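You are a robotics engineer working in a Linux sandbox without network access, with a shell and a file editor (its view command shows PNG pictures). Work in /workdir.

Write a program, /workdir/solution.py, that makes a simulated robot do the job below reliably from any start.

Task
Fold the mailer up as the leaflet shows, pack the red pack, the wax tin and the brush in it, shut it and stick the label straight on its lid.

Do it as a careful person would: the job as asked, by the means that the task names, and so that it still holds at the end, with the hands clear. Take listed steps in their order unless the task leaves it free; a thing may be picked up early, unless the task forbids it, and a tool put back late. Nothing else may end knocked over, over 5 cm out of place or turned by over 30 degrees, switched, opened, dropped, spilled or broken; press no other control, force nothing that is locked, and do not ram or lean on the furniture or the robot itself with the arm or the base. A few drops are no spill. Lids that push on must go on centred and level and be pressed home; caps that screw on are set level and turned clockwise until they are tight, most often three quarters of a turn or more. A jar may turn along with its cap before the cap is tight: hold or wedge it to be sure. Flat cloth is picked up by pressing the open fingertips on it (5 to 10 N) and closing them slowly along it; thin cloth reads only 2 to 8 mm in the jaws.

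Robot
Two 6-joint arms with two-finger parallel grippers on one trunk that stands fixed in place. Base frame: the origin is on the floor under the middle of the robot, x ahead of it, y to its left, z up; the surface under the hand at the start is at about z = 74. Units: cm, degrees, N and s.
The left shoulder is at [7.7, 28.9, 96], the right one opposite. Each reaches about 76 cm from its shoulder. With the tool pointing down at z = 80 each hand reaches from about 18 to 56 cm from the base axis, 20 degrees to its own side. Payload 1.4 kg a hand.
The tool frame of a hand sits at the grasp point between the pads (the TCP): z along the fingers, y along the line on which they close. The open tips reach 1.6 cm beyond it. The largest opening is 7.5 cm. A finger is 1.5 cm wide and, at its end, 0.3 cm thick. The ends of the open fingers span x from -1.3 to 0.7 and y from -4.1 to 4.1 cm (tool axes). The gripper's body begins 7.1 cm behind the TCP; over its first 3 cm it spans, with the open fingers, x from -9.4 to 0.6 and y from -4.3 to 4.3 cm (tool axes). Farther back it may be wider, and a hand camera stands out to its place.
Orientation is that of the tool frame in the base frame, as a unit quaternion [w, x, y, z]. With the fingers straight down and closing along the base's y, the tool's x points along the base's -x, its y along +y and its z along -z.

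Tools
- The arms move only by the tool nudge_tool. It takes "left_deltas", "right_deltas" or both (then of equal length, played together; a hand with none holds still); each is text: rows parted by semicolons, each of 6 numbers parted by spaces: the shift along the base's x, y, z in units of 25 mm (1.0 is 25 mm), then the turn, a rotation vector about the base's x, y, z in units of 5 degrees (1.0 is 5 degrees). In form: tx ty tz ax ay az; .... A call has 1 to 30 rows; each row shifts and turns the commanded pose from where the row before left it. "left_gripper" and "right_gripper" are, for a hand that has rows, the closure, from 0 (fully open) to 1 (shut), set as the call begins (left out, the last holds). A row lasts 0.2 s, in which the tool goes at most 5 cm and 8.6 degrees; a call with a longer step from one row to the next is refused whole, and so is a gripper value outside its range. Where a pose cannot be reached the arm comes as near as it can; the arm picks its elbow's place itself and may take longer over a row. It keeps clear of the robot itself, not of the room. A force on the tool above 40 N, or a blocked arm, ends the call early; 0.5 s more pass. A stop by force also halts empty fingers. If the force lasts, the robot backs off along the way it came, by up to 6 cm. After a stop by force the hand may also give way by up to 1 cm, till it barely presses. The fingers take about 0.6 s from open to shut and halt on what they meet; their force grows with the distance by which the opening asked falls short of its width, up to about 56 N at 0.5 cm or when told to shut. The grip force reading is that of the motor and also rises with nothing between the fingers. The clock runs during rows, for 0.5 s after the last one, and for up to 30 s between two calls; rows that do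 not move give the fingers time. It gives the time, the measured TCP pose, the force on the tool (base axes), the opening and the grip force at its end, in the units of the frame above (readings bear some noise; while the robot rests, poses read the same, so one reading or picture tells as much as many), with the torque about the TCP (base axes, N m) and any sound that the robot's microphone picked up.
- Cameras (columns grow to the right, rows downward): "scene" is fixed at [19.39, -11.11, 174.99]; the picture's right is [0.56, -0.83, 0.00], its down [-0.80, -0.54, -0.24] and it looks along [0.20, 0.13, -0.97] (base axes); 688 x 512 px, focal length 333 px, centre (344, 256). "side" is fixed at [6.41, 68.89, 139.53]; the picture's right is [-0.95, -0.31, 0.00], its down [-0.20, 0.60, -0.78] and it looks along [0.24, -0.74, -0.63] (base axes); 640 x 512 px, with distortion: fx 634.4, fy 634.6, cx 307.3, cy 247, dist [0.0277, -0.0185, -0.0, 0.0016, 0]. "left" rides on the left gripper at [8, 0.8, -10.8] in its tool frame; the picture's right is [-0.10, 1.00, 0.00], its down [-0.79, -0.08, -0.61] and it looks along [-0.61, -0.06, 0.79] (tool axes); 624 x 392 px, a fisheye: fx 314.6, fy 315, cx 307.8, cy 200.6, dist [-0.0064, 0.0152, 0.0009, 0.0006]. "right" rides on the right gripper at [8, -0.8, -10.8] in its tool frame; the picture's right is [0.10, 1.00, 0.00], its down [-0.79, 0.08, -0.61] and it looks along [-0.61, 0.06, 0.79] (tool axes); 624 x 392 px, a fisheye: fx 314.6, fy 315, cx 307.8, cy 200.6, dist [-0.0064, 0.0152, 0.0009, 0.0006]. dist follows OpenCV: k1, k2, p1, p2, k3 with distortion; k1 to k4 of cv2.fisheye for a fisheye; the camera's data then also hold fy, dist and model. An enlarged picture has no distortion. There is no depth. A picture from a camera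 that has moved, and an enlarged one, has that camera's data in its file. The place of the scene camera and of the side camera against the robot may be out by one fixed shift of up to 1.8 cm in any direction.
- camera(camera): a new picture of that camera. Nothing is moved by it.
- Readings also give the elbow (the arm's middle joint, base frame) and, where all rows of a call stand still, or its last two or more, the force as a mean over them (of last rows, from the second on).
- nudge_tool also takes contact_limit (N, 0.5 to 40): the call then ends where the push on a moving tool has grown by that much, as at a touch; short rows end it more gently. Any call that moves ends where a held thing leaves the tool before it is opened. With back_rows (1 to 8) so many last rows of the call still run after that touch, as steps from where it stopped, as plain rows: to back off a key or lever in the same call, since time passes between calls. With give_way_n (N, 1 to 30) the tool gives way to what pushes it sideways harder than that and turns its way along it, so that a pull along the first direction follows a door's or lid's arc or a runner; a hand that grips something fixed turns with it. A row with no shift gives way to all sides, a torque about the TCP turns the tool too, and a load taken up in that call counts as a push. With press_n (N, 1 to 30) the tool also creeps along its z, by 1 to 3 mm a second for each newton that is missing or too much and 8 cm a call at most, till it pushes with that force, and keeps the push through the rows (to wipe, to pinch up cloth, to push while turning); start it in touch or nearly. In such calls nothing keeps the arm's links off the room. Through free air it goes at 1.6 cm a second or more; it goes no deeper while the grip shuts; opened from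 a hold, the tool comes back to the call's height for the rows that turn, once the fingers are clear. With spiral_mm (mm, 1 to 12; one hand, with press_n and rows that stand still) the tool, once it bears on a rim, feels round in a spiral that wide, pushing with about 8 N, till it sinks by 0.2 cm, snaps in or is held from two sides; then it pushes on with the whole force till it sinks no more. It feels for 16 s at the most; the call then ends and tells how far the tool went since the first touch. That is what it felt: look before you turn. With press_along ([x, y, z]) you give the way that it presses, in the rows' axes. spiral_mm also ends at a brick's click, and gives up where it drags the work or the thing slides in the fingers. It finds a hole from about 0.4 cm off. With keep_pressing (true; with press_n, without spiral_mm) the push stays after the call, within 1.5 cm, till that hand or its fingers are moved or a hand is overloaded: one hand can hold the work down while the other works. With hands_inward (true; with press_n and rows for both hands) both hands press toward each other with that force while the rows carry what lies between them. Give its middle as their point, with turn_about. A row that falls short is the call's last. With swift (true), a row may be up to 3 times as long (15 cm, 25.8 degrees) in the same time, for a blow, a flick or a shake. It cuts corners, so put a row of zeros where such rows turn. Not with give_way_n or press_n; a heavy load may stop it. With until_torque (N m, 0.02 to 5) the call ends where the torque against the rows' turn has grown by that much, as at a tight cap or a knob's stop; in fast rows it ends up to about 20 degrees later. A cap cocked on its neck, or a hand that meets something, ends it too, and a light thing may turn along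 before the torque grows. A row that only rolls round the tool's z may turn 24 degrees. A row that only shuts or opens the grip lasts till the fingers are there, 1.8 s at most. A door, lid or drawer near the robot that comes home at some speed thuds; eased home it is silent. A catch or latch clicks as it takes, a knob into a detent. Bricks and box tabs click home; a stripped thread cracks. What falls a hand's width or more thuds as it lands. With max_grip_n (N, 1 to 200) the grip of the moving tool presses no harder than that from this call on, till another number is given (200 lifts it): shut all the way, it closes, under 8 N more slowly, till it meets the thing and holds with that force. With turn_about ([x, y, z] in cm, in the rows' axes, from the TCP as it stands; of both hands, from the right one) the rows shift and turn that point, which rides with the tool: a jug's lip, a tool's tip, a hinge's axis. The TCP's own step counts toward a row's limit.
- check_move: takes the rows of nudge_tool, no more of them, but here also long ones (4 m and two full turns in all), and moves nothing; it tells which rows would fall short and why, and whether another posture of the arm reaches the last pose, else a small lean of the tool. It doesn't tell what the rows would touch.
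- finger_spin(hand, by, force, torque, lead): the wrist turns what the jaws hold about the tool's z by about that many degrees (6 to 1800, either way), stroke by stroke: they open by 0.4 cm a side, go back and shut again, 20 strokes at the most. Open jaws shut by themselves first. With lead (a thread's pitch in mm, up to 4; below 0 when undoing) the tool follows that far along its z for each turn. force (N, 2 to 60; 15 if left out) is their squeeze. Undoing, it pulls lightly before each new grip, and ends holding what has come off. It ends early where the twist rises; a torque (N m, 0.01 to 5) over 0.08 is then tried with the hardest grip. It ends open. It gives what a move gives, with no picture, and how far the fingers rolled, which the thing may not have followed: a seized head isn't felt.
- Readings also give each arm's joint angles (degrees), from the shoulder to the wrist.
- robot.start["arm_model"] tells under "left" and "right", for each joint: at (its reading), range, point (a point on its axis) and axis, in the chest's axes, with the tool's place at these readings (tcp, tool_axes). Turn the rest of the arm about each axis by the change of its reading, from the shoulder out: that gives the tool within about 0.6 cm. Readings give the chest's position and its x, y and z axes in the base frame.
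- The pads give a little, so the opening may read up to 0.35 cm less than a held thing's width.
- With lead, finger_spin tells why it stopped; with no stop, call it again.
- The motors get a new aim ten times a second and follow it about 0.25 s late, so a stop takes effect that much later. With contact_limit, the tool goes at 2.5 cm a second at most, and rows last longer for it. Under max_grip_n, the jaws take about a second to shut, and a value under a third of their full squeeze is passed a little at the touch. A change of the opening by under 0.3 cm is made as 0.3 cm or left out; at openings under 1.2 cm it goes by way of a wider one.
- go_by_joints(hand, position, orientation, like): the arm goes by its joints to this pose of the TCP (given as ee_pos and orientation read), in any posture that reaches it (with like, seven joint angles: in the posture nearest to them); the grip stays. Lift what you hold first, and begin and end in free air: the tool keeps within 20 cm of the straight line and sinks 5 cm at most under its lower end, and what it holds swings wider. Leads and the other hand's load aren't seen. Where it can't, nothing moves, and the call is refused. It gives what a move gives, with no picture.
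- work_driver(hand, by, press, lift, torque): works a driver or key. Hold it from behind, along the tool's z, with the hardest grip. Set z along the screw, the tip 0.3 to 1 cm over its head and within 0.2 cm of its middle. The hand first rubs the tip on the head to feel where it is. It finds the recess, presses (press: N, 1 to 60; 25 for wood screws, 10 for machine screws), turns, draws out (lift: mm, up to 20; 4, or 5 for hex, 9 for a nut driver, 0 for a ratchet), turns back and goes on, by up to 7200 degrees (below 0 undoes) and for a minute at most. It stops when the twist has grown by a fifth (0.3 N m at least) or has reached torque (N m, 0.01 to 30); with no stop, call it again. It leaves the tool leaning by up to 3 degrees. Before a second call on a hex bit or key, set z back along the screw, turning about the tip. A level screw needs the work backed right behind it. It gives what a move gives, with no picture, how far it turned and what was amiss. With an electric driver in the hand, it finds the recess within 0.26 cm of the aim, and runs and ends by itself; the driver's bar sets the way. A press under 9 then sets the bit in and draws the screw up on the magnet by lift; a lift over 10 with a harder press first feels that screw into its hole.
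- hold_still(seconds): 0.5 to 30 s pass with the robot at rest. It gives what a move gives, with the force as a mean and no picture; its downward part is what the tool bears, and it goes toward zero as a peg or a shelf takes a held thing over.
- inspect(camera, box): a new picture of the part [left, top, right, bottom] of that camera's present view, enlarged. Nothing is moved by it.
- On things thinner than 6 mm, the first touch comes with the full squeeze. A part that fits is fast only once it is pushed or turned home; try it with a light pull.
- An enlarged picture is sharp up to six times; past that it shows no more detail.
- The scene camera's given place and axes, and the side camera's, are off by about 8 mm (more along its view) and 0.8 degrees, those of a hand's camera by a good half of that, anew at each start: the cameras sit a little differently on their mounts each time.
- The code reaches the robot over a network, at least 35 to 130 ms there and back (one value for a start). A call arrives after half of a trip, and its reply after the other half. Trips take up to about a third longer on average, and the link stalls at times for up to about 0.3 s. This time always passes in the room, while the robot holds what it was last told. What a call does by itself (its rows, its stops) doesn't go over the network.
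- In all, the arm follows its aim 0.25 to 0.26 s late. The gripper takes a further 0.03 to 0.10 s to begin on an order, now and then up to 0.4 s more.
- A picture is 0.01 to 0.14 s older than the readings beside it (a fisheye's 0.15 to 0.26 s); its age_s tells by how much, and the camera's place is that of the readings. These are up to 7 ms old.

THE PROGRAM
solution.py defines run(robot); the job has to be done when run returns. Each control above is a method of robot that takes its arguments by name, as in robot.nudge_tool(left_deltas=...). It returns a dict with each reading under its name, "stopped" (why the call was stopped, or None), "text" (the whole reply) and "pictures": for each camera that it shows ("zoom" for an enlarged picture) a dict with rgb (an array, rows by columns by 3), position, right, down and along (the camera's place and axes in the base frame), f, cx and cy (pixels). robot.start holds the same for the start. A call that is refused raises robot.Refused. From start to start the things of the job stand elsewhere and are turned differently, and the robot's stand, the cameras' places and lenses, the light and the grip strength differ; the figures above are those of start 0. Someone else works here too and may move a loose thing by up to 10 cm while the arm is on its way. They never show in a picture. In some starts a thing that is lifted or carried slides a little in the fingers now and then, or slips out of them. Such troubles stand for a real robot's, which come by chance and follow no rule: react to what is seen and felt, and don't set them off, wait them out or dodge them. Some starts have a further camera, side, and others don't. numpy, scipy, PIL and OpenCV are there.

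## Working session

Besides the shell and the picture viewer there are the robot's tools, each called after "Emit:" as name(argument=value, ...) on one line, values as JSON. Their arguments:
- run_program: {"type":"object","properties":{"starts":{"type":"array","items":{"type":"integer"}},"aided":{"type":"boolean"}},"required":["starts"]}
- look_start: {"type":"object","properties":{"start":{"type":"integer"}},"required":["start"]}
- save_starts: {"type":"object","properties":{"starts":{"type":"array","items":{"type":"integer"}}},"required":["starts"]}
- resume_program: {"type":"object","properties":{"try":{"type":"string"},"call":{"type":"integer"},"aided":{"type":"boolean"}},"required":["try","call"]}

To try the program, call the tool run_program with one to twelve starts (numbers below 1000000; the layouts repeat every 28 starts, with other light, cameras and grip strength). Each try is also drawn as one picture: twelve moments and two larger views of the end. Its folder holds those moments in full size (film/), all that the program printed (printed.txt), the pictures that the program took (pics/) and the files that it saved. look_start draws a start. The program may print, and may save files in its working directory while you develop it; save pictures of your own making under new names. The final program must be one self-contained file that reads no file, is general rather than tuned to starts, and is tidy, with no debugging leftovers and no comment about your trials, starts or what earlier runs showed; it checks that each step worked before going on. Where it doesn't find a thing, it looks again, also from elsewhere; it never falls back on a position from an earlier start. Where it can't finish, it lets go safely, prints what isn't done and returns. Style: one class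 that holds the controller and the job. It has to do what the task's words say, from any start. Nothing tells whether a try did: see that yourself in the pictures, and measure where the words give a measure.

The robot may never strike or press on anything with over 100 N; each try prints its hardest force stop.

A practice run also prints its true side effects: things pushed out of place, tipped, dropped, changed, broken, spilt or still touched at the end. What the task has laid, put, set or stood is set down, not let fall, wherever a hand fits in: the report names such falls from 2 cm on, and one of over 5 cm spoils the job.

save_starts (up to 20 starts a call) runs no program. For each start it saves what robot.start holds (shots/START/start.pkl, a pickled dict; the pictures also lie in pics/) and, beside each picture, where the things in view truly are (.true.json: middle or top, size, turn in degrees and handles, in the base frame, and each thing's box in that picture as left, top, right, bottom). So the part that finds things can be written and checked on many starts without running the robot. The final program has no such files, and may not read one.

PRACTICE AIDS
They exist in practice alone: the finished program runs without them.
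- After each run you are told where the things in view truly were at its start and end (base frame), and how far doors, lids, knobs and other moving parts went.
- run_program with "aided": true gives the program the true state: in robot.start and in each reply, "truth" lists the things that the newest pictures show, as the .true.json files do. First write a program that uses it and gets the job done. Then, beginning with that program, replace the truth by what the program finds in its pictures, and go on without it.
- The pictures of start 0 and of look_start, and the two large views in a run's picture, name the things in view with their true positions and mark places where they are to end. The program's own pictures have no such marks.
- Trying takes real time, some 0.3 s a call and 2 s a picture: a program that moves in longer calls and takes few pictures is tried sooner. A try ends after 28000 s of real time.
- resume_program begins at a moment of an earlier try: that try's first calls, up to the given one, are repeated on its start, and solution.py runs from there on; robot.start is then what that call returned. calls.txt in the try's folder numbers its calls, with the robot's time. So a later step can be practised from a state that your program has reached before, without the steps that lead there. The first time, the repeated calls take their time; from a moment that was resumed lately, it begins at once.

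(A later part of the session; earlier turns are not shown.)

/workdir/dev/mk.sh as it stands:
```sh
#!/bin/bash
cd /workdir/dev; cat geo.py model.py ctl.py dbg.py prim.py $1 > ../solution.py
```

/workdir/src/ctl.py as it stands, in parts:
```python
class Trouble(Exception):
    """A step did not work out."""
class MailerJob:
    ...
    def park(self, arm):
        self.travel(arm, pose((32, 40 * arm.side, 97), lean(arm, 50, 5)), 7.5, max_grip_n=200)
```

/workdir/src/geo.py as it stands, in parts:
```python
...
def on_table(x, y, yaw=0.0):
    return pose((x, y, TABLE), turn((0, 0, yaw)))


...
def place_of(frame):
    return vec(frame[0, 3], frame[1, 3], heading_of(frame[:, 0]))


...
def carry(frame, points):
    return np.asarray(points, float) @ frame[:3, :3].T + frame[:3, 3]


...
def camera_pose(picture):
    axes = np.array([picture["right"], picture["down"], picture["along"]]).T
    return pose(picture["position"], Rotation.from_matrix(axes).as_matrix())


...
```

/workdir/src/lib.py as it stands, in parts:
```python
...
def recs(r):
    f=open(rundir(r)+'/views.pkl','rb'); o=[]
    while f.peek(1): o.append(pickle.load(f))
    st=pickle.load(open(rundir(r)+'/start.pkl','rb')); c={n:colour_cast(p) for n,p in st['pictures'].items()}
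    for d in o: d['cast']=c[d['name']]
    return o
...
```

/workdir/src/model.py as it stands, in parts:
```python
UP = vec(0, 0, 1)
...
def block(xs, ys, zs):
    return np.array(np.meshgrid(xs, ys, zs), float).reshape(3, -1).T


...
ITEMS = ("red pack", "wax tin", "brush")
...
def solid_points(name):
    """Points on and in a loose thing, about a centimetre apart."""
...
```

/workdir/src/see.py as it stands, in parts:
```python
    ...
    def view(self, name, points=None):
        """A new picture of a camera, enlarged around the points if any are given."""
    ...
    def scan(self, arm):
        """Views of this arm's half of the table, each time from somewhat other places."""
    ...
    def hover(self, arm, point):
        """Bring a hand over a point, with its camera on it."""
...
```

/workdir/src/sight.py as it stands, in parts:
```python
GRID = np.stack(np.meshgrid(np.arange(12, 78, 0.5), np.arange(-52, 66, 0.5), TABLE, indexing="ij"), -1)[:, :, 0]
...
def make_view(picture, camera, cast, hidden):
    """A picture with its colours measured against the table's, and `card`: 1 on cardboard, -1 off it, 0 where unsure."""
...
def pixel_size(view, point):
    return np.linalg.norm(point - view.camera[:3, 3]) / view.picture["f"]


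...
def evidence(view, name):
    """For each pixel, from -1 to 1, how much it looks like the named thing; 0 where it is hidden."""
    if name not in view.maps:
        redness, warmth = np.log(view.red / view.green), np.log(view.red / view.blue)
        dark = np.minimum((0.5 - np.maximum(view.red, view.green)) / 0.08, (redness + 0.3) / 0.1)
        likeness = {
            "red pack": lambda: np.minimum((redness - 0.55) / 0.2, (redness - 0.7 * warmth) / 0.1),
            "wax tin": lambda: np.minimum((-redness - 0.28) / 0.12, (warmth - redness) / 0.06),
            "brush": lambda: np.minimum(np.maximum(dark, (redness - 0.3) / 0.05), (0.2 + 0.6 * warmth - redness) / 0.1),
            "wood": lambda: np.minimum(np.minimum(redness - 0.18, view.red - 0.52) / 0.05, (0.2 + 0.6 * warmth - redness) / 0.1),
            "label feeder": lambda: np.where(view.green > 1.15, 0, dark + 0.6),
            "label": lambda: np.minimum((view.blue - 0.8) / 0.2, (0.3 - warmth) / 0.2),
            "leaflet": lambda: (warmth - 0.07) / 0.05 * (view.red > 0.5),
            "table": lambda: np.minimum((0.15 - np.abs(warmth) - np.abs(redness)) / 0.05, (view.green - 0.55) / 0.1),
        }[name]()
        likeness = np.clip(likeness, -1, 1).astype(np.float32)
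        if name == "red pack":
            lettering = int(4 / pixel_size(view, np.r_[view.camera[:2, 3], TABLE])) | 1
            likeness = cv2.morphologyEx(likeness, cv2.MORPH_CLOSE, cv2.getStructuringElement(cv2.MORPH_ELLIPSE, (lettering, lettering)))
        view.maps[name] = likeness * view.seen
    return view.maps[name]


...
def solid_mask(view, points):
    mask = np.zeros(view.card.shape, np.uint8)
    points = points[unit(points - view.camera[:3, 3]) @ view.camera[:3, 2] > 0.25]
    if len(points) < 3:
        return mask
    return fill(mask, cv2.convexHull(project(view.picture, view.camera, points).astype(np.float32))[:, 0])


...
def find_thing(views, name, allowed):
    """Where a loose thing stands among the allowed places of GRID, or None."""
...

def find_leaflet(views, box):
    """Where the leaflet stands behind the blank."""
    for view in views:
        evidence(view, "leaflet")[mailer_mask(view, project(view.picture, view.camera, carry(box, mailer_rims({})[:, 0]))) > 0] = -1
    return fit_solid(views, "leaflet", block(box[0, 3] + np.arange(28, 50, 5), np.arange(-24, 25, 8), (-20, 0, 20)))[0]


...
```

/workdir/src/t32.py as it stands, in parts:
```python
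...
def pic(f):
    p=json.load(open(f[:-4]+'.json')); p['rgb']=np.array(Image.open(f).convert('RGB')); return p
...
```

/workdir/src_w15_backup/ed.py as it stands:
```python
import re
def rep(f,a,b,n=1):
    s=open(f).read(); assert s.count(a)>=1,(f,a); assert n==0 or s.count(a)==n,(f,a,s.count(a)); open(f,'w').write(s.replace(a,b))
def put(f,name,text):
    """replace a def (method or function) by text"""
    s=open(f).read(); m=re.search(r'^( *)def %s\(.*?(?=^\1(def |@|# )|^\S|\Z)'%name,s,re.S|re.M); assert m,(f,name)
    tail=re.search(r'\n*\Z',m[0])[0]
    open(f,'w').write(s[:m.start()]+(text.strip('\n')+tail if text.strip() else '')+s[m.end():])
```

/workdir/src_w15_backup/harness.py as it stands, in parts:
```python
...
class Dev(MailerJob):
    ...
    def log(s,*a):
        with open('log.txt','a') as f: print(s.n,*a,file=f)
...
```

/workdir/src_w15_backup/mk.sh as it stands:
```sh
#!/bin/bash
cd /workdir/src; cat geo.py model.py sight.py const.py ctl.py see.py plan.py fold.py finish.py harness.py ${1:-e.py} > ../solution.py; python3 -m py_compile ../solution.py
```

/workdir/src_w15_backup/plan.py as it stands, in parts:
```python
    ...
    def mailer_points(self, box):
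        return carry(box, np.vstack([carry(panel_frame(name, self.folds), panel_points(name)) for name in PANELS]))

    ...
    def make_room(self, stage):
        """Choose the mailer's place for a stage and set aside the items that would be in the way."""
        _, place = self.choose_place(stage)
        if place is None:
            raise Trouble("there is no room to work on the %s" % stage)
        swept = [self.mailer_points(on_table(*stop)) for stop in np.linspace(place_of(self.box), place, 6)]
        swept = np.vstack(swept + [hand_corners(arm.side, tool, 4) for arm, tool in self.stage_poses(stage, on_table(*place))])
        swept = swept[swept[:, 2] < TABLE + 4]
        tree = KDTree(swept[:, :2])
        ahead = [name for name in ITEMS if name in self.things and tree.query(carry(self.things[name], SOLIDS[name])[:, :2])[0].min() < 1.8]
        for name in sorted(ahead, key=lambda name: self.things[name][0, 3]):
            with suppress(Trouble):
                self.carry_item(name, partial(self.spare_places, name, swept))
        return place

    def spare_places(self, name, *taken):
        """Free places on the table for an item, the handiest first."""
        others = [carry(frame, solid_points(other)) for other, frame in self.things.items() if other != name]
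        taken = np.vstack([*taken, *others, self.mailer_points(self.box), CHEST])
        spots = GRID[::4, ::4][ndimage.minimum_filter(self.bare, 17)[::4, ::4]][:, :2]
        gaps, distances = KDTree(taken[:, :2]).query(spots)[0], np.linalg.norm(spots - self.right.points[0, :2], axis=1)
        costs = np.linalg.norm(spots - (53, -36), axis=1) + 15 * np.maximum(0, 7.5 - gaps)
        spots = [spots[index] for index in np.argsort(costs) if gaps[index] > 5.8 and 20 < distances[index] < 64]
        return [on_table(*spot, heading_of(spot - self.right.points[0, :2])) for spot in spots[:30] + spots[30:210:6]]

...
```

```bash
cd /workdir/src; cat fold.py
```

```text
    # Moves on the mailer, all in its own frame

    def insist(self, name, least, step, tries, *loose):
        """Repeat a step till the named fold is over `least` degrees; the `loose` folds are measured anew after each try."""
        for _ in range(tries):
            if self.folds[name] > least:
                return
            try:
                step()
            except Trouble:
                self.withdraw()
            self.retry(partial(self.look, *loose))
        if self.folds[name] <= least:
            raise Trouble("the %s is not folded" % name)

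    def retry(self, step, tries=3):
        """Repeat a step that checks itself till it runs through."""
        for left in range(tries)[::-1]:
            try:
                return step()
            except Trouble:
                if not left:
                    raise
                self.withdraw()
                with suppress(Trouble):
                    self.look()

    def let_go(self, arm, width=3.5, back=0.0, up=0.0):
        self.relax(arm)
        self.jaws(arm, width)
        self.go(arm, pose(up * UP) @ self.aimed(arm) @ pose(-back * UP))

    def withdraw(self):
        for move in (lambda arm: self.let_go(arm, max(3.0, arm.width + 1), 2, 4), self.stand_by):
            for arm in self.arms.values():
                try:
                    move(arm)
                except Trouble:
                    self.take(self.robot.nudge_tool(**{arm.name + "_deltas": ";".join(["0 %.1f 0.6 0 0 0" % (0.2 * arm.side)] * 3)}))
                    arm.command, arm.aim = read_pose(self.reply, arm.name), arm.angles.copy()

    def stand_by(self, arm, farther=0.0):
        """Put a hand beside the mailer, where its camera overlooks it."""
        self.travel(arm, pose((max(self.box[0, 3], 34), self.box[1, 3] + (20 + farther) * arm.side, TABLE + 19), lean(arm, 80, 15)))

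    def overlook(self, *names):
        for arm in self.arms.values():
            self.stand_by(arm)
        self.look(*names)

    def slide(self, place):
        """Slide the blank, or the shut mailer, to a place under the fingertips of both hands."""
        flat, angles = [(0.5, 14.5, 0.4)], (60, 22, 8)
        if self.folds["lid"] > 60:
            flat, angles = [(0, 8.5, LID + 0.1)], (20, 18, 8)
        elif max(self.folds.values()) < 20:
            flat += [(9, 12.5, 0.4), (18, 12, 0.4)]
        points = {name: min((vec(u, arm.side * v, z) for u, v, z in flat), key=lambda point: abs(carry(self.box, point)[0] - 34))
                  for name, arm in self.arms.items()}

        def spots(height=0):
            return {name: self.at(points[name] + height * UP, lean(arm, *angles), (0.3, 0, 1.55)) for name, arm in self.arms.items()}

        for name, goal in spots(2.5 + self.folds["base"] / 9).items():
            self.travel(self.arms[name], goal, 0, max_grip_n=200)
        self.move(spots(), 3, dict.fromkeys(HANDS, -10 * UP))
        start = place_of(self.box)
        place = place + np.clip(place - start, (-1.3, -1.3, 0), (0, 1.3, 0))
        for stage in np.linspace(start, place, int(np.abs(place - start) @ vec(0.2, 0.2, 0.05)) + 2)[1:]:
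            self.box = on_table(*stage)
            self.urge(spots(), 8, (1, 1, 0), 2)
        self.urge(spots(), 8, (1, 1, 0), 3)
        self.log('slid', place)
        self.move({name: pose(0.6 * UP) @ self.where(arm) for name, arm in self.arms.items()}, 3, rest=0)
        self.move(spots(9))
        self.look()

    def pin(self, arm, u, v, force, angles=(90, 20), width=0):
        """Hold the blank down under the fingertips."""
        spot = self.at((u, arm.side * v, 0.5), lean(arm, *angles))
        self.travel(arm, pose(UP * (1.5 + (5.65 - u) * max(0, self.folds["base"]) / 45)) @ spot, width, max_grip_n=200)
        self.go(arm, spot, 3, force)

    def nip(self, arm, name, along, rotation):
        """Lift a flat flap off the table: pinch it between its edge and its hinge, and tip the hand inward."""
        panel = PANELS[name]
        width, inward = panel.length + 1.25, -np.sign(rotation[:, 1] @ panel.out)
        inner, outer = vec(0.5, inward * width / 2, 1.6), vec(0.5, -inward * width / 2, 1.6)

        def spot(distance, z, tilt, tip=inner):
            return self.at(beside(panel, along, distance, z), turn(-panel.axis * tilt) @ rotation, tip)

        def felt(tip):
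            point = carry(inverse(self.box) @ self.where(arm), tip)
            return (point - panel.point) @ panel.out, point[2]

        wanted = aim = next(self.nip_places[name])
        self.travel(arm, spot(panel.length + 1, 3, 8, outer), width, max_grip_n=200)
        self.go(arm, spot(panel.length + 1, 0.8, 8, outer), within=0.25)
        self.go(arm, spot(panel.length + 1, -0.2, 8, outer), 3, 5)
        table = felt(outer)[1]
        for _ in range(4):
            self.go(arm, spot(aim, table + 0.9, -1), 3)
            self.go(arm, spot(aim, table + 0.2, -1), 3, 6)
            landed, card = felt(inner)
            self.log('touch', aim, landed, card - table)
            if abs(landed - wanted) < 0.22:
                break
            aim += 0.8 * (wanted - landed)
        self.go(arm, spot(aim, card - 0.1, np.degrees((card - table) / width)), 3, 20)
        self.log('nip', name, felt(inner)[0])
        self.go(arm, self.aimed(arm), press=20, grip=panel.length - 0.25, max_grip_n=8, rest=5)
        pivot = carry(self.aimed(arm), (0.5, inward * arm.width / 2, 1.6))
        self.go(arm, [about(pivot, self.box[:3, :3] @ panel.axis * tilt) @ self.aimed(arm) for tilt in np.linspace(6, 39, 6)], press=12, rest=0)
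        self.jaws(arm, 7.5)
        self.rise(arm, 2)
        self.go(arm, spot(aim, 8, 0))

    def sweep_ear(self, arm):
        """With the blank held down, get a fingertip under a raised back ear and lay it right over."""
        name, other = arm.name + " back ear", self.other(arm)
        panel = PANELS[name]

        def spot(x, z, roll):
            return self.at(beside(panel, (8.5, 0), x, z + 0.3 + roll / 250), lean(arm, 0, 25, roll))

        rising = [(panel.length - 0.7, 0.5)] + [panel.length * cos_sin(angle) - (0.8, 0.5) for angle in (20, 35, 50, 65, 78)]
        rising = rising[min(3, int(max(0, self.folds[name] - 20) / 15)):]
        laying = [spot(*(3.65 * cos_sin(angle) + (0, 0.5)), 5) for angle in np.linspace(110, 174, 5)]
        self.travel(arm, spot(rising[0][0] + 1.9, 4, 30), 0, max_grip_n=200)
        self.pin(other, 2.5, 8, 16, (50, 26, 8))
        self.go(arm, spot(rising[0][0] + 1.9, rising[0][1] - 0.1, 30), within=0.2)
        self.go(arm, [spot(*point, 30) for point in rising] + [spot(-0.6, 3.65, 18)] + laying, 5)
        self.go(arm, laying[-1], press=2 + 5 * (self.folds[name] > 60), rest=3)
        self.go(arm, laying[::-1] + [spot(2.5, 4, 5), spot(3, 9, 5)])
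        self.rise(other, 9)

    def fold_back_ear(self, arm):
        name = arm.name + " back ear"

        def step():
            self.arrange("back ears")
            if self.folds[name] < 6:
                self.stand_by(self.other(arm))
                self.nip(arm, name, (8, 0), lean(arm, 0, 10))
            else:
                self.sweep_ear(arm)

        self.insist(name, 82, step, 8, name)

    def reach_of(self, arm, spot, tilts):
        """The last of the tilts at which the arm still reaches `spot(tilt)` with some to spare."""
        angles, last = arm.aim, tilts[0]
        for tilt in tilts:
            angles, miss = solve(arm, spot(tilt + 3), angles)
            if miss > 0.1 or angles[2] > max(152, arm.aim[2]) or clearance(arm.side, spot(tilt), 1, CHEST) < 2:
                break
            last = tilt
        return last

    def sweep_front(self, arm):
        """Hook one finger under the raised front wall and stand it up; with the other finger on the base, lay it right over."""
        other, panel = self.other(arm), PANELS["front wall"]

        def spot(x, z, tilt, finger=3.75):
            return self.at(beside(panel, (0, 3 * arm.side), x, z + CARD), turn((0, tilt, 0)) @ lean(arm, 90, 28), (0.5, -arm.side * finger, 1.6))

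        rising = [(4.9, 0.05, -25), (3.6, 2, -25), (2.3, 3.2, -20), (0.8, 3.9, -10), (-0.5, 4.2, 0)]
        rising = rising[int(np.clip((self.folds["front wall"] - 15) / 20, 0, 3)):]
        x, z, tilt = rising[0]
        self.travel(arm, spot(7.1, z + 3, -25), 7.5, max_grip_n=200)
        self.pin(other, 2.7, 8, 22, (90, 34), 4.2)
        self.go(arm, [spot(x + 2.2, z + 3, tilt), spot(x + 2.2, z, tilt)], within=0.2)
        self.go(arm, [spot(*point) for point in rising], 5, (2, 0, 0), rest=0)
        self.urge({arm.name: spot(*rising[-1])}, 7, (1, 1, 0), 3)
        top = self.reach_of(arm, lambda tilt: spot(-7.3, 0, tilt, -3.75), range(22, 35, 3))
        self.urge({arm.name: spot(-7.3, 0.8, top, -3.75)}, 7, (1, 1, 0), 3)
        self.go(arm, spot(-7.3, -0.1, top, -3.75), 3, (3, 0, -24))
        landed = carry(inverse(self.box) @ self.where(arm), (0.5, arm.side * 3.75, 1.6))[0] + 5.65
        self.peek('stood %.1f %d' % (landed, top))
        if landed < 6.4:
            raise Trouble("the front wall did not give way")
        self.go(arm, spot(-landed, -0.1, top, -3), 2, (5, 0, -24), 6, max_grip_n=25)
        self.rise(other, 9)
        for width, tilt, rest in ((5, top - 2, 4), (landed - 3.6, top - 2, 10), (landed - 4.1, top - 5, 24)):
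            self.go(arm, spot(-landed, -0.1, tilt, -width / 2), 2, (5, 0, -24), width, rest=rest)
        self.peek('laid')
        self.go(arm, spot(-landed, -0.1, 22, -3.75), 4, 10, 7.5)
        self.go(arm, [spot(0.5, 4, 20), spot(2, 4.5, 0), spot(2, 9, 0)], 6)

    def front_spot(self, arm, z, tilt):
        return self.box @ about(PANELS["front wall"].point, (0, tilt, 0)) @ tip_at((-5.65, arm.side * 5.2, z), lean(arm, 90, 35))

    def held(self, arm, least, most):
        self.log('held', arm.name, arm.width)
        if not least < arm.width < most:
            raise Trouble("the %s hand does not hold what it should" % arm.name)

    def fold_front_wall(self):
        def step():
            self.prepare_front()
            arm = self.right if self.box[1, 3] > -2 else self.left
            self.stand_by(self.other(arm))
            if self.folds["front wall"] < 8:
                self.nip(arm, "front wall", (0, 6.5 * arm.side), lean(arm, 90, 18))
            else:
                self.sweep_front(arm)

        self.insist("front wall", 73, step, 10, "front wall")
        with suppress(Trouble):
            self.insist("front wall", 80.5, step, 3, "front wall")

    def fold_front_ear(self, arm):
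        """While the other hand holds the front wall, wrap its ear around with one finger and pinch the fold."""
        name, other = arm.name + " front ear", self.other(arm)

        def spot(u, v, z=2.6):
            return self.at((u, arm.side * v, z), lean(arm, 90, 40), (-1, arm.side * 2.3, 1.55))

        def step():
            self.prepare_front()
            self.travel(arm, spot(-8.5, 11.8, 10), 4.6, max_grip_n=200)
            self.travel(other, self.front_spot(other, 9, -6), 4, max_grip_n=200, within=0.25)
            self.go(other, self.front_spot(other, 3.2, -6))
            self.jaws(other, 0, 30)
            self.held(other, 0.1, 0.7)
            self.go(other, self.aimed(other), press=3)
            self.go(arm, spot(-8.5, 11.8), within=0.3)
            self.go(arm, [spot(-5, 11.8), spot(-3.2, 11.2), spot(-2.7, 9.5), spot(-3, 7.8), spot(-3.3, 6.9)], 5)
            self.jaws(arm, 0, 20)
            self.held(arm, 0.38, 1.6)
            self.folds[name] = 95
            self.jaws(arm, 4.6)
            self.go(arm, [spot(-2.9, 9), spot(-2.9, 11.2), spot(-2.9, 11.2, 10)], 8)
            self.go(other, self.front_spot(other, 3.2, 5), 4, (1, 0, -5))
            self.let_go(other, up=8)

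        self.insist(name, 45, step, 4, "front wall", name)
        with suppress(Trouble):
            self.insist(name, 76, step, 2, "front wall", name)
        self.folds[name] = 95

    def ear_spot(self, arm, wall, ear, level):
        """The pose of a hand on a back ear at these angles; it points straight down where the wall stands at `level`."""
        name = arm.name + " back ear"
        upright = panel_frame(name, {"back wall": level, name: 90})
        grasp = inverse(self.box @ upright) @ self.at(carry(upright, (8.4, arm.side * 12.4, 0.15)), lean(arm))
        return self.box @ panel_frame(name, {"back wall": wall, name: ear}) @ grasp

    def take_ear(self, arm, pitch):
        """Take a back ear as a handle, at this pitch or the least that can be reached; gives the `level` of the hold."""
        for level in self.folds["back wall"] - pitch - np.arange(0, 40, 3):
            spot = self.ear_spot(arm, self.folds["back wall"], np.clip(self.folds[arm.name + " back ear"], 80, 94), level)
            angles = self.postures(arm, pose(4 * UP) @ spot, 0.1)
            if angles is not None and angles[2] > 35:
                break
        self.travel(arm, pose(4 * UP) @ spot, 4, max_grip_n=200, within=0.25)
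        self.go(arm, spot, 6)
        self.jaws(arm, 0)
        self.log('level', level)
        self.held(arm, 0.1, 0.7)
        return level

    def turn_back(self, arm, angle, level, press=4):
        self.go(arm, [self.ear_spot(arm, stage, 88, level) for stage in np.linspace(self.folds["back wall"], angle, 8)[1:]], 4, press)
        self.folds["back wall"] = angle - 3

    def crease_back(self, arm):
        """While the other hand pins the blank, turn the back wall up by its ear as far as this arm can, and ease it back."""
        level = self.take_ear(arm, -26)
        top = self.reach_of(arm, lambda angle: self.ear_spot(arm, angle, 88, level), np.linspace(level + 10, min(92, level + 49), 16))
        self.turn_back(arm, top, level)
        self.peek('top')
        self.turn_back(arm, 0.6 * top, level)
        self.let_go(arm, 3.5, 2, 4)
        self.stand_by(arm)
        self.look()

    def wall_spot(self, arm, u, z, pitch):
        return self.at((u, arm.side * 9.4, z), lean(arm, 0, pitch))

    def stand_back(self, arm, angle):
        """Stand the back wall up hand over hand, and end with this hand holding it at an angle."""
        other = self.other(arm)
        self.stand_by(other)
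        self.pin(arm, -2.5, 14.5, 8)
        self.look()
        level = self.take_ear(other, -14)
        self.turn_back(other, min(level + 48, 64), level)
        self.rise(arm, 9)
        self.look()
        level = self.take_ear(arm, self.folds["back wall"] - 50)
        self.let_go(other, 3.5, 5, 2)
        self.turn_back(arm, angle, level)
        self.look()
        self.log('miss', angle, 0)
        self.folds["back wall"] = 87

    def square_up(self, arm):
        """Bring the back wall just short of upright, and end with this hand holding it by its ear, the fingertips on the base."""
        other, spot, angle = self.other(arm), partial(self.wall_spot, arm, pitch=42), 88
        for slack in (2.4, 3, 4.5):
            self.stand_back(other, angle)
            self.travel(arm, spot(1, 9), 3.5, max_grip_n=200, within=0.25)
            self.go(arm, spot(2.4, 1.1), 6, within=0.2)
            self.go(arm, spot(2.4, 0.7), 3, 8, 1.5)
            self.jaws(arm, 0)
            self.held(arm, 0.1, 0.7)
            self.let_go(other, 3.5, 5, 2)
            self.stand_by(other)
            self.look("front wall")
            miss = 86 - self.folds["back wall"]
            if abs(miss) < slack:
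                return
            self.log('redo', miss)
            angle += np.clip(0.6 * miss, -2.5, 2.5)
            self.withdraw()
            self.look()
        raise Trouble("the back wall is not upright")

    def side_spot(self, arm, v, z, roll, pitch=32, u=-1.3, width=0.0):
        return self.at((u, arm.side * v, z), lean(arm, 0, pitch, roll), (0.3, arm.side * width / 2, 1.55))

    def curl_side(self, arm):
        """The other hand tilts the mailer by its far side; this one scoops the flat side up and curls it over the ears."""
        other, spot = self.other(arm), partial(self.side_spot, arm)
        hold = self.aimed(other)
        self.travel(arm, spot(24.5, 4, 42, 10), 0, max_grip_n=200)
        self.go(arm, spot(24.5, 1.2, 42, 10), within=0.25)
        self.go(other, self.box @ about(vec(0, other.side * 10, 0), (9 * arm.side, 0, 0)) @ inverse(self.box) @ hold, 3)
        self.go(arm, [spot(20.5, 1.4, 42, 10), spot(20.3, 3.5, 42, 10)], 5)
        self.go(other, hold, press=8)
        self.go(arm, [spot(18, 7.3, 42, 12), spot(14.5, 9.9, 38, 25), spot(10, 11.6, 35), spot(7, 10.8, 25), spot(5, 8.5, 18)], 5)
        self.go(arm, [spot(v, z, 18) for v, z in ((4.4, 6.6), (4.4, 5.3), (4.9, 4.2), (5.6, 3.3))], 4, 2)
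        self.peek('curled')
        self.go(arm, [spot(4.9, 4.5, 18), spot(5, 8, 18), spot(9, 10.5, 25), spot(17, 10.5, 30, 20), spot(21, 9, 35, 16)], 6)

    def jaw_spot(self, arm, v, z, roll, width=1.0):
        return self.side_spot(arm, v, z, roll, 16 if v > 15 else 24, -1.2 - width / 4, width)

    def clamp_side(self, arm):
        """Stand a curled side up with one finger, and bring its inner wall down with the other."""
        jaw = partial(self.jaw_spot, arm, width=5)
        self.travel(arm, jaw(21, 7, 35), 5, max_grip_n=200)
        self.go(arm, jaw(17, 4, 35), within=0.25)
        self.go(arm, [jaw(13.5, 4.2, 35), jaw(11.2, 5, 30), jaw(9.9, 4.6, 20)], 5)
        for width, z in ((4.7, 4.2), (3.9, 3.3), (2.9, 2.7), (2, 2.2)):
            self.urge({arm.name: jaw(10, z, 0, width=width)}, 8, rounds=3, grip={arm.name: width}, max_grip_n=14)

    def seat_tabs(self, arm):
        """Squeeze the foot of the inner wall over the slots, and draw it down till its tabs click."""
        for force in (28, 36, 45):
            self.go(arm, self.jaw_spot(arm, 10, 1.7, 10), 3, grip=1.8, max_grip_n=force)
            self.jaws(arm, 0, force)
            self.held(arm, 0.6, 3)
            self.go(arm, self.jaw_spot(arm, 10, 1.7, -6), 3, grip=0, rest=4)
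            self.log('squeezed', arm.width)
            self.jaws(arm, 0, force / 2 if arm.width < 1.3 else force)
            self.go(arm, self.jaw_spot(arm, 10, 0.7, -1), 3, 0.55 * force, rest=4)
            if self.clicked:
                break
            self.peek('no click')
            self.relax(arm)
            self.jaws(arm, arm.width + 0.7)

    def fold_side(self, arm):
        """While the other hand holds the far side, roll this side over its ears till its tabs are home."""
        parts, self.clicked = [arm.name + part for part in (" outer wall", " wall top", " inner wall")], False
        standing = 0
        for _ in range(4):
            with suppress(Trouble):
                if self.folds[parts[0]] < 40:
                    self.curl_side(arm)
                    self.folds.update(zip(parts, (50, 50, 15)))
                if self.folds[parts[0]] < 80:
                    self.clamp_side(arm)
                else:
                    self.straddle(arm)
                self.folds.update(zip(parts, (90, 81, 99)))
                self.seat_tabs(arm)
            self.let_go(arm, 4, up=8)
            self.stand_by(arm)
            if self.clicked:
                self.look(parts[0])
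            if not self.clicked or self.folds[parts[0]] < 80:
                self.look(*parts, guesses=((52, 35, 71), (52, 36, 36), (90, 81, 99), (10, 5, 5)))
            for force in (16, 28):
                if self.folds[parts[0]] > 80 and not self.clicked:
                    self.press_ridge(arm, force)
            standing += self.folds[parts[0]] > 84
            if self.folds[parts[0]] > 80 and (self.clicked or standing > 2):
                self.folds.update(zip(parts, (90, 81, 99)))
                self.let_go(self.other(arm), 3.5, 3, 5)
                self.stand_by(self.other(arm))
                return self.look()
        raise Trouble("the %s side is not locked" % arm.name)

    def straddle(self, arm):
        self.travel(arm, self.wall_spot(arm, -2, 9, 30), 4, max_grip_n=200, within=0.25)
        self.go(arm, self.wall_spot(arm, -0.7, 2.6, 30), 6)

    def press_ridge(self, arm, force):
        self.travel(arm, self.at((-1.4, arm.side * 9.3, 9), lean(arm, 90, 8)), 2.5, max_grip_n=200)
        self.go(arm, pose(-1.5 * UP) @ self.aimed(arm), within=0.2)
        self.go(arm, pose(-0.8 * UP) @ self.aimed(arm), 3, force)
        self.rise(arm, 4)
        self.stand_by(arm)

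    def take_side(self, stage):
        """Take the finished right side, draw the mailer to its place for a stage and hold it down there."""
        arm, place = self.right, self.make_room(stage)
        self.stand_by(self.left, max(0, place[1] - self.box[1, 3]))
        self.straddle(arm)
        self.jaws(arm, 0)
        self.held(arm, 0.5, 1.5)
        grasp, stages = inverse(self.box) @ self.aimed(arm), np.linspace(place_of(self.box), place, 5)
        self.box = on_table(*place)
        self.go(arm, [on_table(*stage) @ grasp for stage in stages], 5, 1)
        self.go(arm, self.aimed(arm), press=8)
        self.look()

    def prepare_front(self):
        """Bring the front wall into reach; if the leaflet leaves no room for that, crease the back wall so that the lid stands up."""
        for _ in range(3):
            wall, cramped = self.folds["back wall"], self.choose_place("front")[0] > 4
            if self.folds["base"] < 8 and (wall > 31 or wall < 5 and not cramped):
                break
            self.arrange("back wall")
            arm = self.right if self.box[1, 3] > 0 else self.left
            self.stand_by(arm)
            self.pin(self.other(arm), 0, 14.5, 6, (80, 20))
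            self.look()
            self.crease_back(arm)
            self.rise(self.other(arm), 9)
        self.arrange("front")

    def arrange(self, stage):
        for _ in range(3):
            place = self.make_room(stage)
            if np.allclose(place, place_of(self.box)):
                break
            self.slide(place)

    def fold_right_side(self):
        if self.folds["right outer wall"] < 20:
            self.arrange("right side")
        self.square_up(self.left)
        self.fold_side(self.right)

    def fold_left_side(self):
        self.take_side("left side")
        self.fold_side(self.left)

    def fold_up(self):
        for arm in self.arms.values():
            self.fold_back_ear(arm)
        self.fold_front_wall()
        for arm in self.arms.values():
            self.fold_front_ear(arm)
        self.retry(self.fold_right_side, 4)
        self.retry(self.fold_left_side)
```

```bash
cd /workdir/src; cat > p_.py <<'E'
from ed import *
rep('sight.py','''            "wood": lambda''','''            "bristles": lambda: np.minimum(dark - 1, np.minimum(0.3 - np.abs(warmth), 0.2 - np.abs(redness)) / 0.05),
            "wood": lambda''')
rep('sight.py','''def find_leaflet(views, box):''','''def area_inside(view, name, box):
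    """Square centimetres of an item that show through the opening of the folded mailer."""
    opening, depth = (solid_mask(view, carry(box, block((-4.8, 4.8), (-8.2, 8.2), heights))) for heights in (6, (0, 4)))
    found = evidence(view, "bristles" if name == "brush" else name) > 0
    return np.count_nonzero(found & opening & depth) * pixel_size(view, box[:3, 3]) ** 2


def find_leaflet(views, box):''')
put('see.py','locate','''
    def lies_inside(self, name):
        """Whether the mailer is folded up and an item is seen in it."""
        if self.folds["left outer wall"] < 80:
            return False
        views = []
        for v in (-4, 4):
            with suppress(Trouble):
                self.hover(self.right, carry(self.box, (-1, v, 3)))
                views.append(self.view("right"))
        self.park(self.right)
        views += [self.view(camera, self.mailer_points(self.box)) for camera in self.cameras[:-2]]
        self.log('inside', name, [round(area_inside(view, name, self.box), 1) for view in views])
        return any(area_inside(view, name, self.box) > 3 for view in views)

    def locate(self, name):
        """Look at an item from close by; if it is not there any more, look for it in the mailer and all over the table."""
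        arm = self.right
        for _ in range(4):
            frame = None
            if name in self.things:
                self.hover(arm, carry(self.things[name], UP))
                frame = find_thing([self.view(arm.name)], name, np.linalg.norm(GRID - self.things[name][:3, 3], axis=-1) < 14)
            if frame is not None and np.hypot(*(frame - self.things[name])[:2, 3]) < 2.5:
                self.things[name] = frame
                return
            self.log('MISSED', name)
            self.things.pop(name, None)
            if self.lies_inside(name):
                self.things[name] = self.box
                return
            if frame is None:
                frame = find_thing(self.scan(arm) + [self.view(camera) for camera in self.cameras[:-2]], name, True)
            if frame is not None:
                self.things[name] = frame
        raise Trouble("the %s was not found" % name)

    def locate_items(self, but=None):
        """Make sure of the items on the table before anything is put among them."""
        for name in ITEMS:
            if name in self.things and name != but:
                with suppress(Trouble):
                    self.locate(name)
''')
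rep('plan.py','''        swept = [self.mailer_points(on_table(*stop))''','''        if not np.allclose(place, place_of(self.box)):
            self.locate_items()
        swept = [self.mailer_points(on_table(*stop))''')
rep('plan.py','''        others = [carry(frame, solid_points(other))''','''        self.locate_items(but=name)
        others = [carry(frame, solid_points(other))''')
E
python3 p_.py; cat e.py mk.sh tr.sh lg.sh r.sh
```

```text
def go(robot):
    Dev.MAXT=99; Dev.MAXTR=14; Dev.PEEK=False
    s=Dev(robot); t=time.time(); s.run(); print(s.n,round(time.time()-t))
#!/bin/bash
cd /workdir/src; cat geo.py model.py sight.py const.py ctl.py see.py plan.py fold.py finish.py harness.py ${1:-e.py} > ../solution.py; python3 -m py_compile ../solution.py
#!/bin/bash
# tr.sh run : troubles and stage ends
for d in $(ls -d /workdir/runs/$(printf %03d $((10#$1)))_start* | sort -V); do echo -n "## ${d##*start}: "; awk '{if ($1 ~ /^[0-9]+$/) n=$1} /Trouble/{sub(/ *Trouble /,""); gsub(/the |hand does not hold what it should/,""); if(length($0)>62) $0=substr($0,1,48) ".." $NF; printf "%s %s|", n, $0} /DONE/{printf "%s %s|", $1, toupper($3)} /STOP/{gsub(/[\x27,]/,""); printf "%s|", $0}' $d/log.txt | sed -E 's/ +/ /g'; echo; done
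#!/bin/bash
# lg.sh run_start from to
d=$(ls -d /workdir/runs/$(printf %03d $((10#${1%_*})))_start${1#*_}); echo "## $1"
awk -v a=${2:-0} -v b=${3:-99999} '{if ($1 ~ /^[0-9]+$/) n=$1} n>=a && n<=b' $d/log.txt | sed -E 's/(\.[0-9]{2})[0-9]+/\1/g; s/np.float64|array//g; s/ +/ /g; s/\[ /[/g; s/ \]/]/g; s/ t0 / /; s/look //; s/'"'"'//g' | tr '\n' '|' ; echo
#!/bin/bash
# r.sh run_start call 'code'
cd /workdir/src; printf "def go(robot):\n    s=Dev(robot,resume=('%03d_start%s',%s)); L,R=s.left,s.right\n    %s\n" $((10#${1%_*})) ${1#*_} $2 "$3" > e2.py; ./mk.sh e2.py
```

```bash
cd /workdir/src; ./mk.sh
```

```text
(no output)
```

Emit:
run_program(starts=[215,220], aided=true)

```text
start 215: the program ran to its end; ended at 1720 s after 977 calls; force stops 0; side effects: none; picture: runs/144_start215/film.png
truly, at the start (base frame, cm): mailer middle [30.0, 9.5, 74.1], turned -110.0 degrees; red pack middle [18.6, -20.8, 74.8], turned -38.0 degrees; mailer inside top [30.4, 9.4, 74.3], turned -110.0 degrees; wax tin middle [48.4, -14.6, 74.8], turned -97.0 degrees; brush middle [33.6, -24.1, 74.9], turned -30.0 degrees; label middle [26.1, 44.2, 81.5], turned -85.0 degrees; mailer right back ear middle [34.1, -4.7, 74.1], turned to 0.0 degrees (shut 90.0, open 0.0); mailer left outer wall middle [34.5, 21.8, 74.1], turned to -0.0 degrees (shut 90.0, open 0.0); mailer left back ear middle [42.3, 17.8, 74.1], turned to 0.0 degrees (shut 90.0, open 0.0); mailer left wall top middle [35.7, 25.0, 74.1], turned to 0.0 degrees (shut 90.0, open 0.0); mailer right wall top middle [24.4, -6.0, 74.1], turned to 0.0 degrees (shut 90.0, open 0.0); mailer right outer wall middle [25.6, -2.7, 74.1], turned to -0.0 degrees (shut 90.0, open 0.0); mailer right inner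 wall middle [23.2, -9.2, 74.1], turned to 0.0 degrees (shut 90.0, open 0.0); mailer right lid wing middle [42.7, -6.8, 74.1], turned to 0.0 degrees (shut 90.0, open 0.0); mailer left inner wall middle [36.9, 28.2, 74.1], turned to 0.0 degrees (shut 90.0, open 0.0); mailer left front ear middle [26.0, 23.8, 74.1], turned to -0.0 degrees (shut 90.0, open 0.0)
truly, at the end (base frame, cm): mailer middle [43.9, -6.2, 74.1], turned -109.0 degrees; mailer inside top [44.3, -6.3, 74.3], turned -109.0 degrees; wax tin middle [44.1, -6.0, 75.1], turned -137.0 degrees; brush middle [42.3, -11.0, 75.2], turned -111.0 degrees; label middle [44.0, -5.8, 80.4], turned -107.0 degrees; label feeder middle [30.1, 44.6, 77.7], turned -85.0 degrees; mailer right wall top middle [40.8, -15.1, 80.5], turned to 86.1 degrees (shut 90.0, open 0.0); mailer right outer wall middle [40.7, -15.5, 77.3], turned to 89.6 degrees (shut 90.0, open 0.0); mailer right back ear middle [43.7, -16.2, 77.1], turned to 89.5 degrees (shut 90.0, open 0.0); mailer right inner wall middle [40.9, -14.8, 77.4], turned to 93.2 degrees (shut 90.0, open 0.0); mailer right front ear middle [37.8, -14.1, 77.2], turned to 89.5 degrees (shut 90.0, open 0.0); mailer right lid wing middle [41.3, -13.9, 78.0], turned to 103.2 degrees (shut 90.0, open 0.0); mailer lid middle [43.9, -6.2, 80.2], turned to 91.2 degrees (shut 90.0, open 0.0); mailer back wall middle [49.2, -8.0, 77.3], turned to 91.2 degrees (shut 90.0, open 0.0); mailer front wall middle [38.5, -4.3, 77.3], turned to 89.2 degrees (shut 90.0, open 0.0); mailer tuck flap middle [38.8, -4.4, 77.2], turned to 88.4 degrees (shut 90.0, open 0.0)
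truly, parts that move: mailer right back ear turns from 90 (shut) to 0 (open) degrees: 0 at the start, -0.1 to 170.4 on the way, 89.5 at the end; mailer left outer wall turns from 90 (shut) to 0 (open) degrees: -0 at the start, -0 to 90.4 on the way, 89.6 at the end; mailer left back ear turns from 90 (shut) to 0 (open) degrees: 0 at the start, 0 to 170.4 on the way, 89.5 at the end; mailer left wall top turns from 90 (shut) to 0 (open) degrees: 0 at the start, 0 to 98.8 on the way, 90.7 at the end; mailer right wall top turns from 90 (shut) to 0 (open) degrees: 0 at the start, 0 to 98.9 on the way, 86.1 at the end; mailer right outer wall turns from 90 (shut) to 0 (open) degrees: -0 at the start, -0.1 to 90.5 on the way, 89.6 at the end; mailer right inner wall turns from 90 (shut) to 0 (open) degrees: 0 at the start, -0.1 to 100.7 on the way, 93.2 at the end; mailer right lid wing turns from 90 (shut) to 0 (open) degrees: 0 at the start, -1.5 to 172 on the way, 103.2 at the end
977 1790
{'nudge_tool': 1539.5, 'camera': 110.4, 'inspect': 25.6, 'go_by_joints': 48.3} 70

start 220: the program ran to its end; ended at 2267 s after 1232 calls; force stops 0; side effects: none; picture: runs/144_start220/film.png
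truly, at the start (base frame, cm): mailer middle [29.9, 1.1, 74.1], turned -86.0 degrees; red pack middle [40.4, -26.3, 74.8], turned 82.0 degrees; mailer inside top [30.3, 1.1, 74.3], turned -86.0 degrees; wax tin middle [48.4, -21.0, 74.8], turned -97.0 degrees; brush middle [62.2, -14.6, 74.9], turned 41.0 degrees; label middle [48.5, 38.0, 81.5], turned -58.0 degrees; mailer left outer wall middle [29.0, 14.0, 74.1], turned to -0.0 degrees (shut 90.0, open 0.0); mailer left wall top middle [28.8, 17.5, 74.1], turned to 0.0 degrees (shut 90.0, open 0.0); mailer right inner wall middle [31.3, -18.8, 74.1], turned to 0.0 degrees (shut 90.0, open 0.0); mailer left back ear middle [37.7, 13.6, 74.1], turned to 0.0 degrees (shut 90.0, open 0.0); mailer left inner wall middle [28.5, 20.9, 74.1], turned to 0.0 degrees (shut 90.0, open 0.0); mailer right wall top middle [31.1, -15.4, 74.1], turned to 0.0 degrees (shut 90.0, open 0.0); mailer left front ear middle [20.5, 12.4, 74.1], turned to -0.0 degrees (shut 90.0, open 0.0); mailer right outer wall middle [30.8, -11.9, 74.1], turned to -0.0 degrees (shut 90.0, open 0.0); mailer right back ear middle [39.4, -10.3, 74.1], turned to 0.0 degrees (shut 90.0, open 0.0); mailer back wall middle [38.7, 1.7, 74.1], turned to -0.0 degrees (shut 90.0, open 0.0)
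truly, at the end (base frame, cm): mailer middle [42.3, -6.3, 74.1], turned -88.0 degrees; mailer inside top [42.7, -6.3, 74.3], turned -88.0 degrees; wax tin middle [43.1, -6.5, 75.1], turned -110.0 degrees; brush middle [42.4, -11.0, 75.2], turned 94.0 degrees; label middle [43.0, -6.1, 80.4], turned -84.0 degrees; label feeder middle [51.9, 40.2, 77.7], turned -57.0 degrees; mailer right wall top middle [42.7, -15.8, 80.5], turned to 84.3 degrees (shut 90.0, open 0.0); mailer right front ear middle [39.5, -16.0, 77.2], turned to 89.5 degrees (shut 90.0, open 0.0); mailer right outer wall middle [42.7, -16.2, 77.3], turned to 89.6 degrees (shut 90.0, open 0.0); mailer right inner wall middle [42.7, -15.5, 77.4], turned to 95.0 degrees (shut 90.0, open 0.0); mailer right lid wing middle [42.7, -14.5, 78.0], turned to 103.3 degrees (shut 90.0, open 0.0); mailer right back ear middle [45.8, -15.7, 77.1], turned to 89.5 degrees (shut 90.0, open 0.0); mailer lid middle [42.4, -6.3, 80.2], turned to 91.2 degrees (shut 90.0, open 0.0); mailer front wall middle [36.6, -6.6, 77.3], turned to 89.2 degrees (shut 90.0, open 0.0); mailer tuck flap middle [36.9, -6.6, 77.2], turned to 88.4 degrees (shut 90.0, open 0.0); mailer left wall top middle [41.9, 3.2, 80.5], turned to 80.3 degrees (shut 90.0, open 0.0)
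truly, parts that move: mailer left outer wall turns from 90 (shut) to 0 (open) degrees: -0 at the start, -0 to 90.4 on the way, 89.6 at the end; mailer left wall top turns from 90 (shut) to 0 (open) degrees: 0 at the start, 0 to 98.4 on the way, 80.3 at the end; mailer right inner wall turns from 90 (shut) to 0 (open) degrees: 0 at the start, -0.9 to 109.2 on the way, 95 at the end; mailer left back ear turns from 90 (shut) to 0 (open) degrees: 0 at the start, 0 to 169.6 on the way, 89.5 at the end; mailer left inner wall turns from 90 (shut) to 0 (open) degrees: 0 at the start, 0 to 100.2 on the way, 98.9 at the end; mailer right wall top turns from 90 (shut) to 0 (open) degrees: 0 at the start, 0 to 98.8 on the way, 84.3 at the end; mailer left front ear turns from 90 (shut) to 0 (open) degrees: -0 at the start, -26.3 to 172 on the way, 89.5 at the end; mailer right outer wall turns from 90 (shut) to 0 (open) degrees: -0 at the start, -0 to 90.5 on the way, 89.6 at the end
1232 2776
{'nudge_tool': 2429.1, 'camera': 115.3, 'inspect': 31.6, 'go_by_joints': 110.8, 'tr': 5} 92
```

```bash
cd /workdir/src; ./tr.sh 144; grep -n "MISSED\|inside\|label\|air" ../runs/144_start2*/log.txt | sed 's/.*start//' | cut -c1-140
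```

```text
## 215: 63 MEASURING|89 FINDING|687 FOLDING|776 PACKING|886 SHUTTING|975 LABELLING|
## 220: 63 MEASURING|89 FINDING|347 no clear way for left arm to [40. 22. 93.] travel|402 no clear way for left arm to [28. 13. 85.] travel|562 right seat_tabs|709 right side is not locked fold_right_side|893 right seat_tabs|991 FOLDING|1056 PACKING|1163 SHUTTING|1229 LABELLING|
215/log.txt:132:888 label plan left -1 -15.0 40 40 [ 42.  -5. -24.]
215/log.txt:135:902 label plan left -1 -15.0 40 40 [ 43.54  -6.23 -19.29]
215/log.txt:137:929 air -1.6301884293300982e-15 [5.18 0.   8.77]
215/log.txt:139:975 label [-0.    0.45  3.75] 2.0
215/log.txt:140:975 DONE labelling it
220/log.txt:186:1165 label plan left 1 -7.5 40 40 [41.11 -6.2   1.4 ]
220/log.txt:189:1229 label [1.37 0.15 1.53] 4.0
220/log.txt:190:1229 DONE labelling it
```

View /workdir/runs/144_start220/film.png

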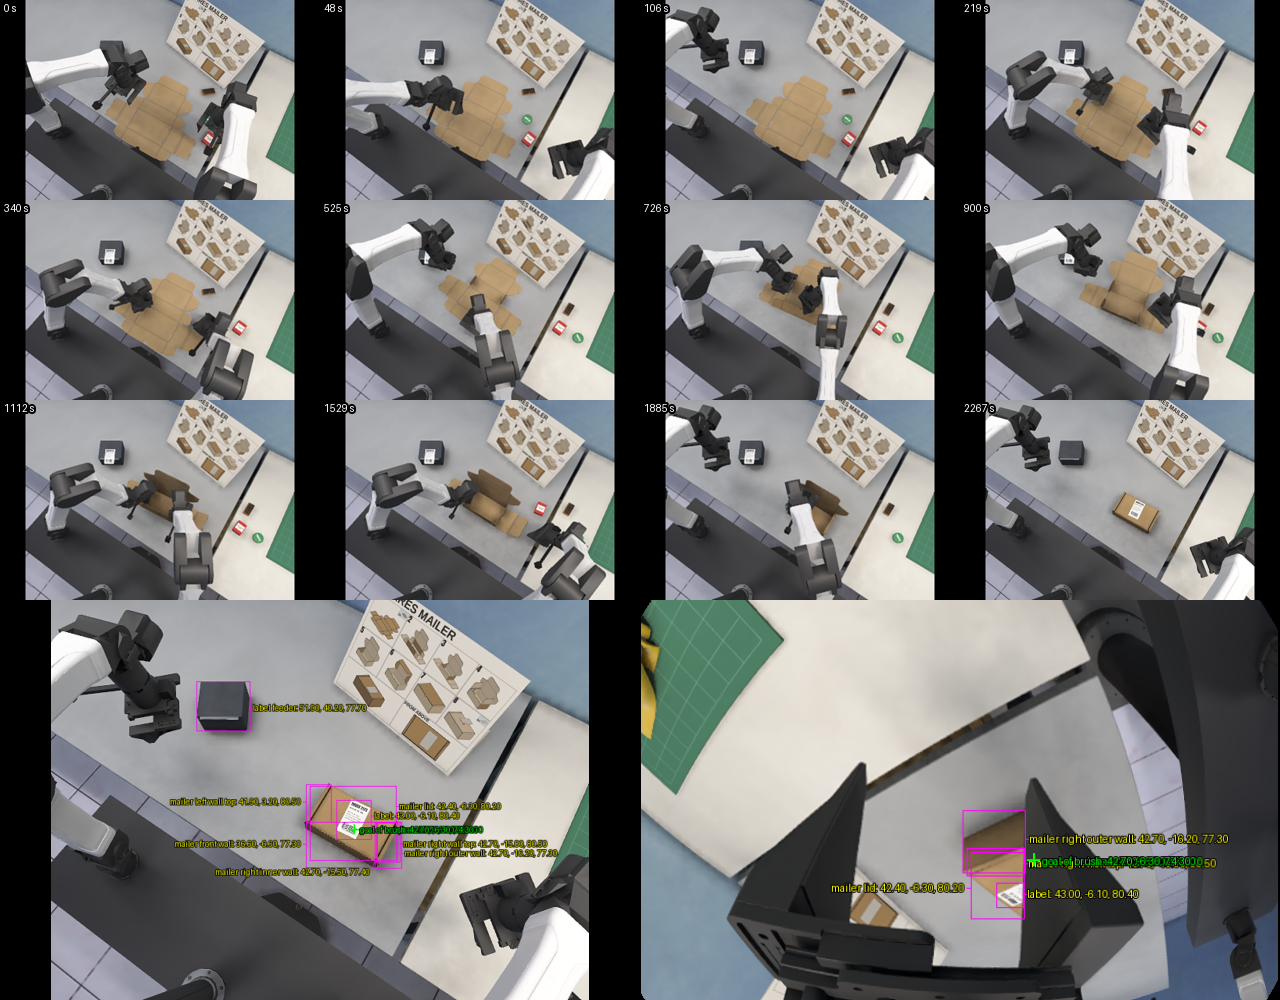

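```bash
cd /workdir/src; cat > t34.py <<'E'
from t32 import *
d='/workdir/runs/142_start220/pics/'
for f in sorted(glob.glob(d+'*.png')):
    n=int(f.split('/')[-1][:3])
    if not 100<n<540 or 'left' in f: continue
    p=pic(f); v=make_view(p,camera_pose(p),1,())
    o=[]
    for name in ITEMS:
        fr=find_thing([v],name,GRID[...,1]<-10)
        if fr is not None: o.append('%s %s'%(name,place_of(fr).round(0)))
    if o: print(f.split('/')[-1],np.round(p['position']),*o)
E
python3 t34.py; python3 - <<'E'
import sys; sys.path.insert(0,'/workdir/src')
from lib import *
last={}
for d in recs('144_220'):
    for n in ITEMS:
        if n in d['truth']:
            t=np.round(d['truth'][n]['centre'][:2]); b=place_of(d['things'][n])[:2].round() if n in d['things'] else None
            if n not in last or np.abs(t-last[n]).max()>1.5: print(d['n'],n,t,b); last[n]=t
E
```

```text
102_right.png [ 33. -31. 104.] red pack [ 44. -24.  -5.] wax tin [ 53. -18.   3.] brush [ 70.  -8. -59.]
104_right.png [ 31.  -8. 104.] red pack [ 43. -24.  -6.] wax tin [ 52. -19. -55.] brush [ 68. -12. -29.]
107_scene.png [ 16. -14. 169.] red pack [ 40. -26. -15.] wax tin [ 48. -21. -50.] brush [ 62. -14. -25.]
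113_right.png [ 29. -28.  95.] red pack [ 42. -26.  -4.] wax tin [ 51. -20.  36.]
116_right.png [ 28. -25.  87.] red pack [ 42. -26.  -6.] wax tin [ 52. -21.  76.]
148_right.png [ 34. -28. 101.] wax tin [ 53. -18.  76.] brush [ 70.  -8. 123.]
164_zoom.png [ 16. -14. 169.] wax tin [ 48. -21.  63.] brush [ 62. -14. -30.]
166_right.png [ 25. -17.  92.] wax tin [ 55. -18.  26.]
184_zoom.png [ 16. -14. 169.] wax tin [ 48. -21. -92.] brush [ 62. -14. -39.]
186_right.png [ 28. -11.  92.] red pack [ 58. -36.  -9.] wax tin [ 52. -20.  72.] brush [ 71. -12. -41.]
201_zoom.png [ 16. -14. 169.] brush [ 62. -15. -40.]
204_right.png [ 30. -26.  92.] wax tin [ 54. -18. -60.]
217_zoom.png [ 16. -14. 169.] brush [ 34. -15. -12.]
219_right.png [ 30. -14.  91.] red pack [ 60. -38.  -5.] wax tin [ 53. -21.  28.]
222_right.png [ 38. -24.  95.] red pack [ 57. -36.  -7.] wax tin [ 50. -21.  75.] brush [ 67. -12. -30.]
225_right.png [ 35. -28.  84.] red pack [ 61. -40.   0.] wax tin [ 52. -19.  62.]
242_right.png [ 48. -19.  93.] brush [ 67. -13. -29.]
247_right.png [53. -2. 85.] brush [ 64. -15. -49.]
250_right.png [ 49. -19.  92.] brush [ 68. -13. -31.]
255_right.png [52. -4. 84.] red pack [ 64. -44. -36.] brush [ 66. -15. -45.]
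342_zoom.png [ 16. -14. 169.] brush [ 38. -13.  80.]
362_zoom.png [ 16. -14. 169.] brush [ 38. -14.  60.]
435_zoom.png [ 16. -14. 169.] brush [ 46. -14.  -5.]
514_right.png [ 40. -36.  95.] red pack [ 65. -44.  -5.] wax tin [ 57. -48. -48.] brush [ 71. -44. -16.]
516_right.png [ 46. -41.  93.] red pack [ 64. -44.  -5.] wax tin [ 57. -49.  56.]
520_right.png [ 47. -42.  84.] red pack [ 64. -44. -86.] wax tin [ 56. -49.  42.] brush [ 74. -44. -21.]
539_zoom.png [ 16. -14. 169.] red pack [ 57. -24.   3.] brush [ 60. -24.  -5.]
3 red pack [ 40. -26.] None
3 wax tin [ 48. -21.] None
3 brush [ 62. -15.] None
122 red pack [ 53. -36.] [ 52. -36.]
223 wax tin [ 54. -46.] [ 52. -46.]
258 brush [ 65. -36.] [ 64. -36.]
744 red pack [ 57. -24.] [ 56. -24.]
1016 red pack [40. -1.] None
1037 wax tin [40. -6.] None
1059 brush [40. -9.] None
1078 wax tin [41. -4.] None
1101 red pack [41.  1.] None
1107 red pack [41. -1.] None
1107 wax tin [42. -6.] None
1107 brush [ 42. -10.] None
```

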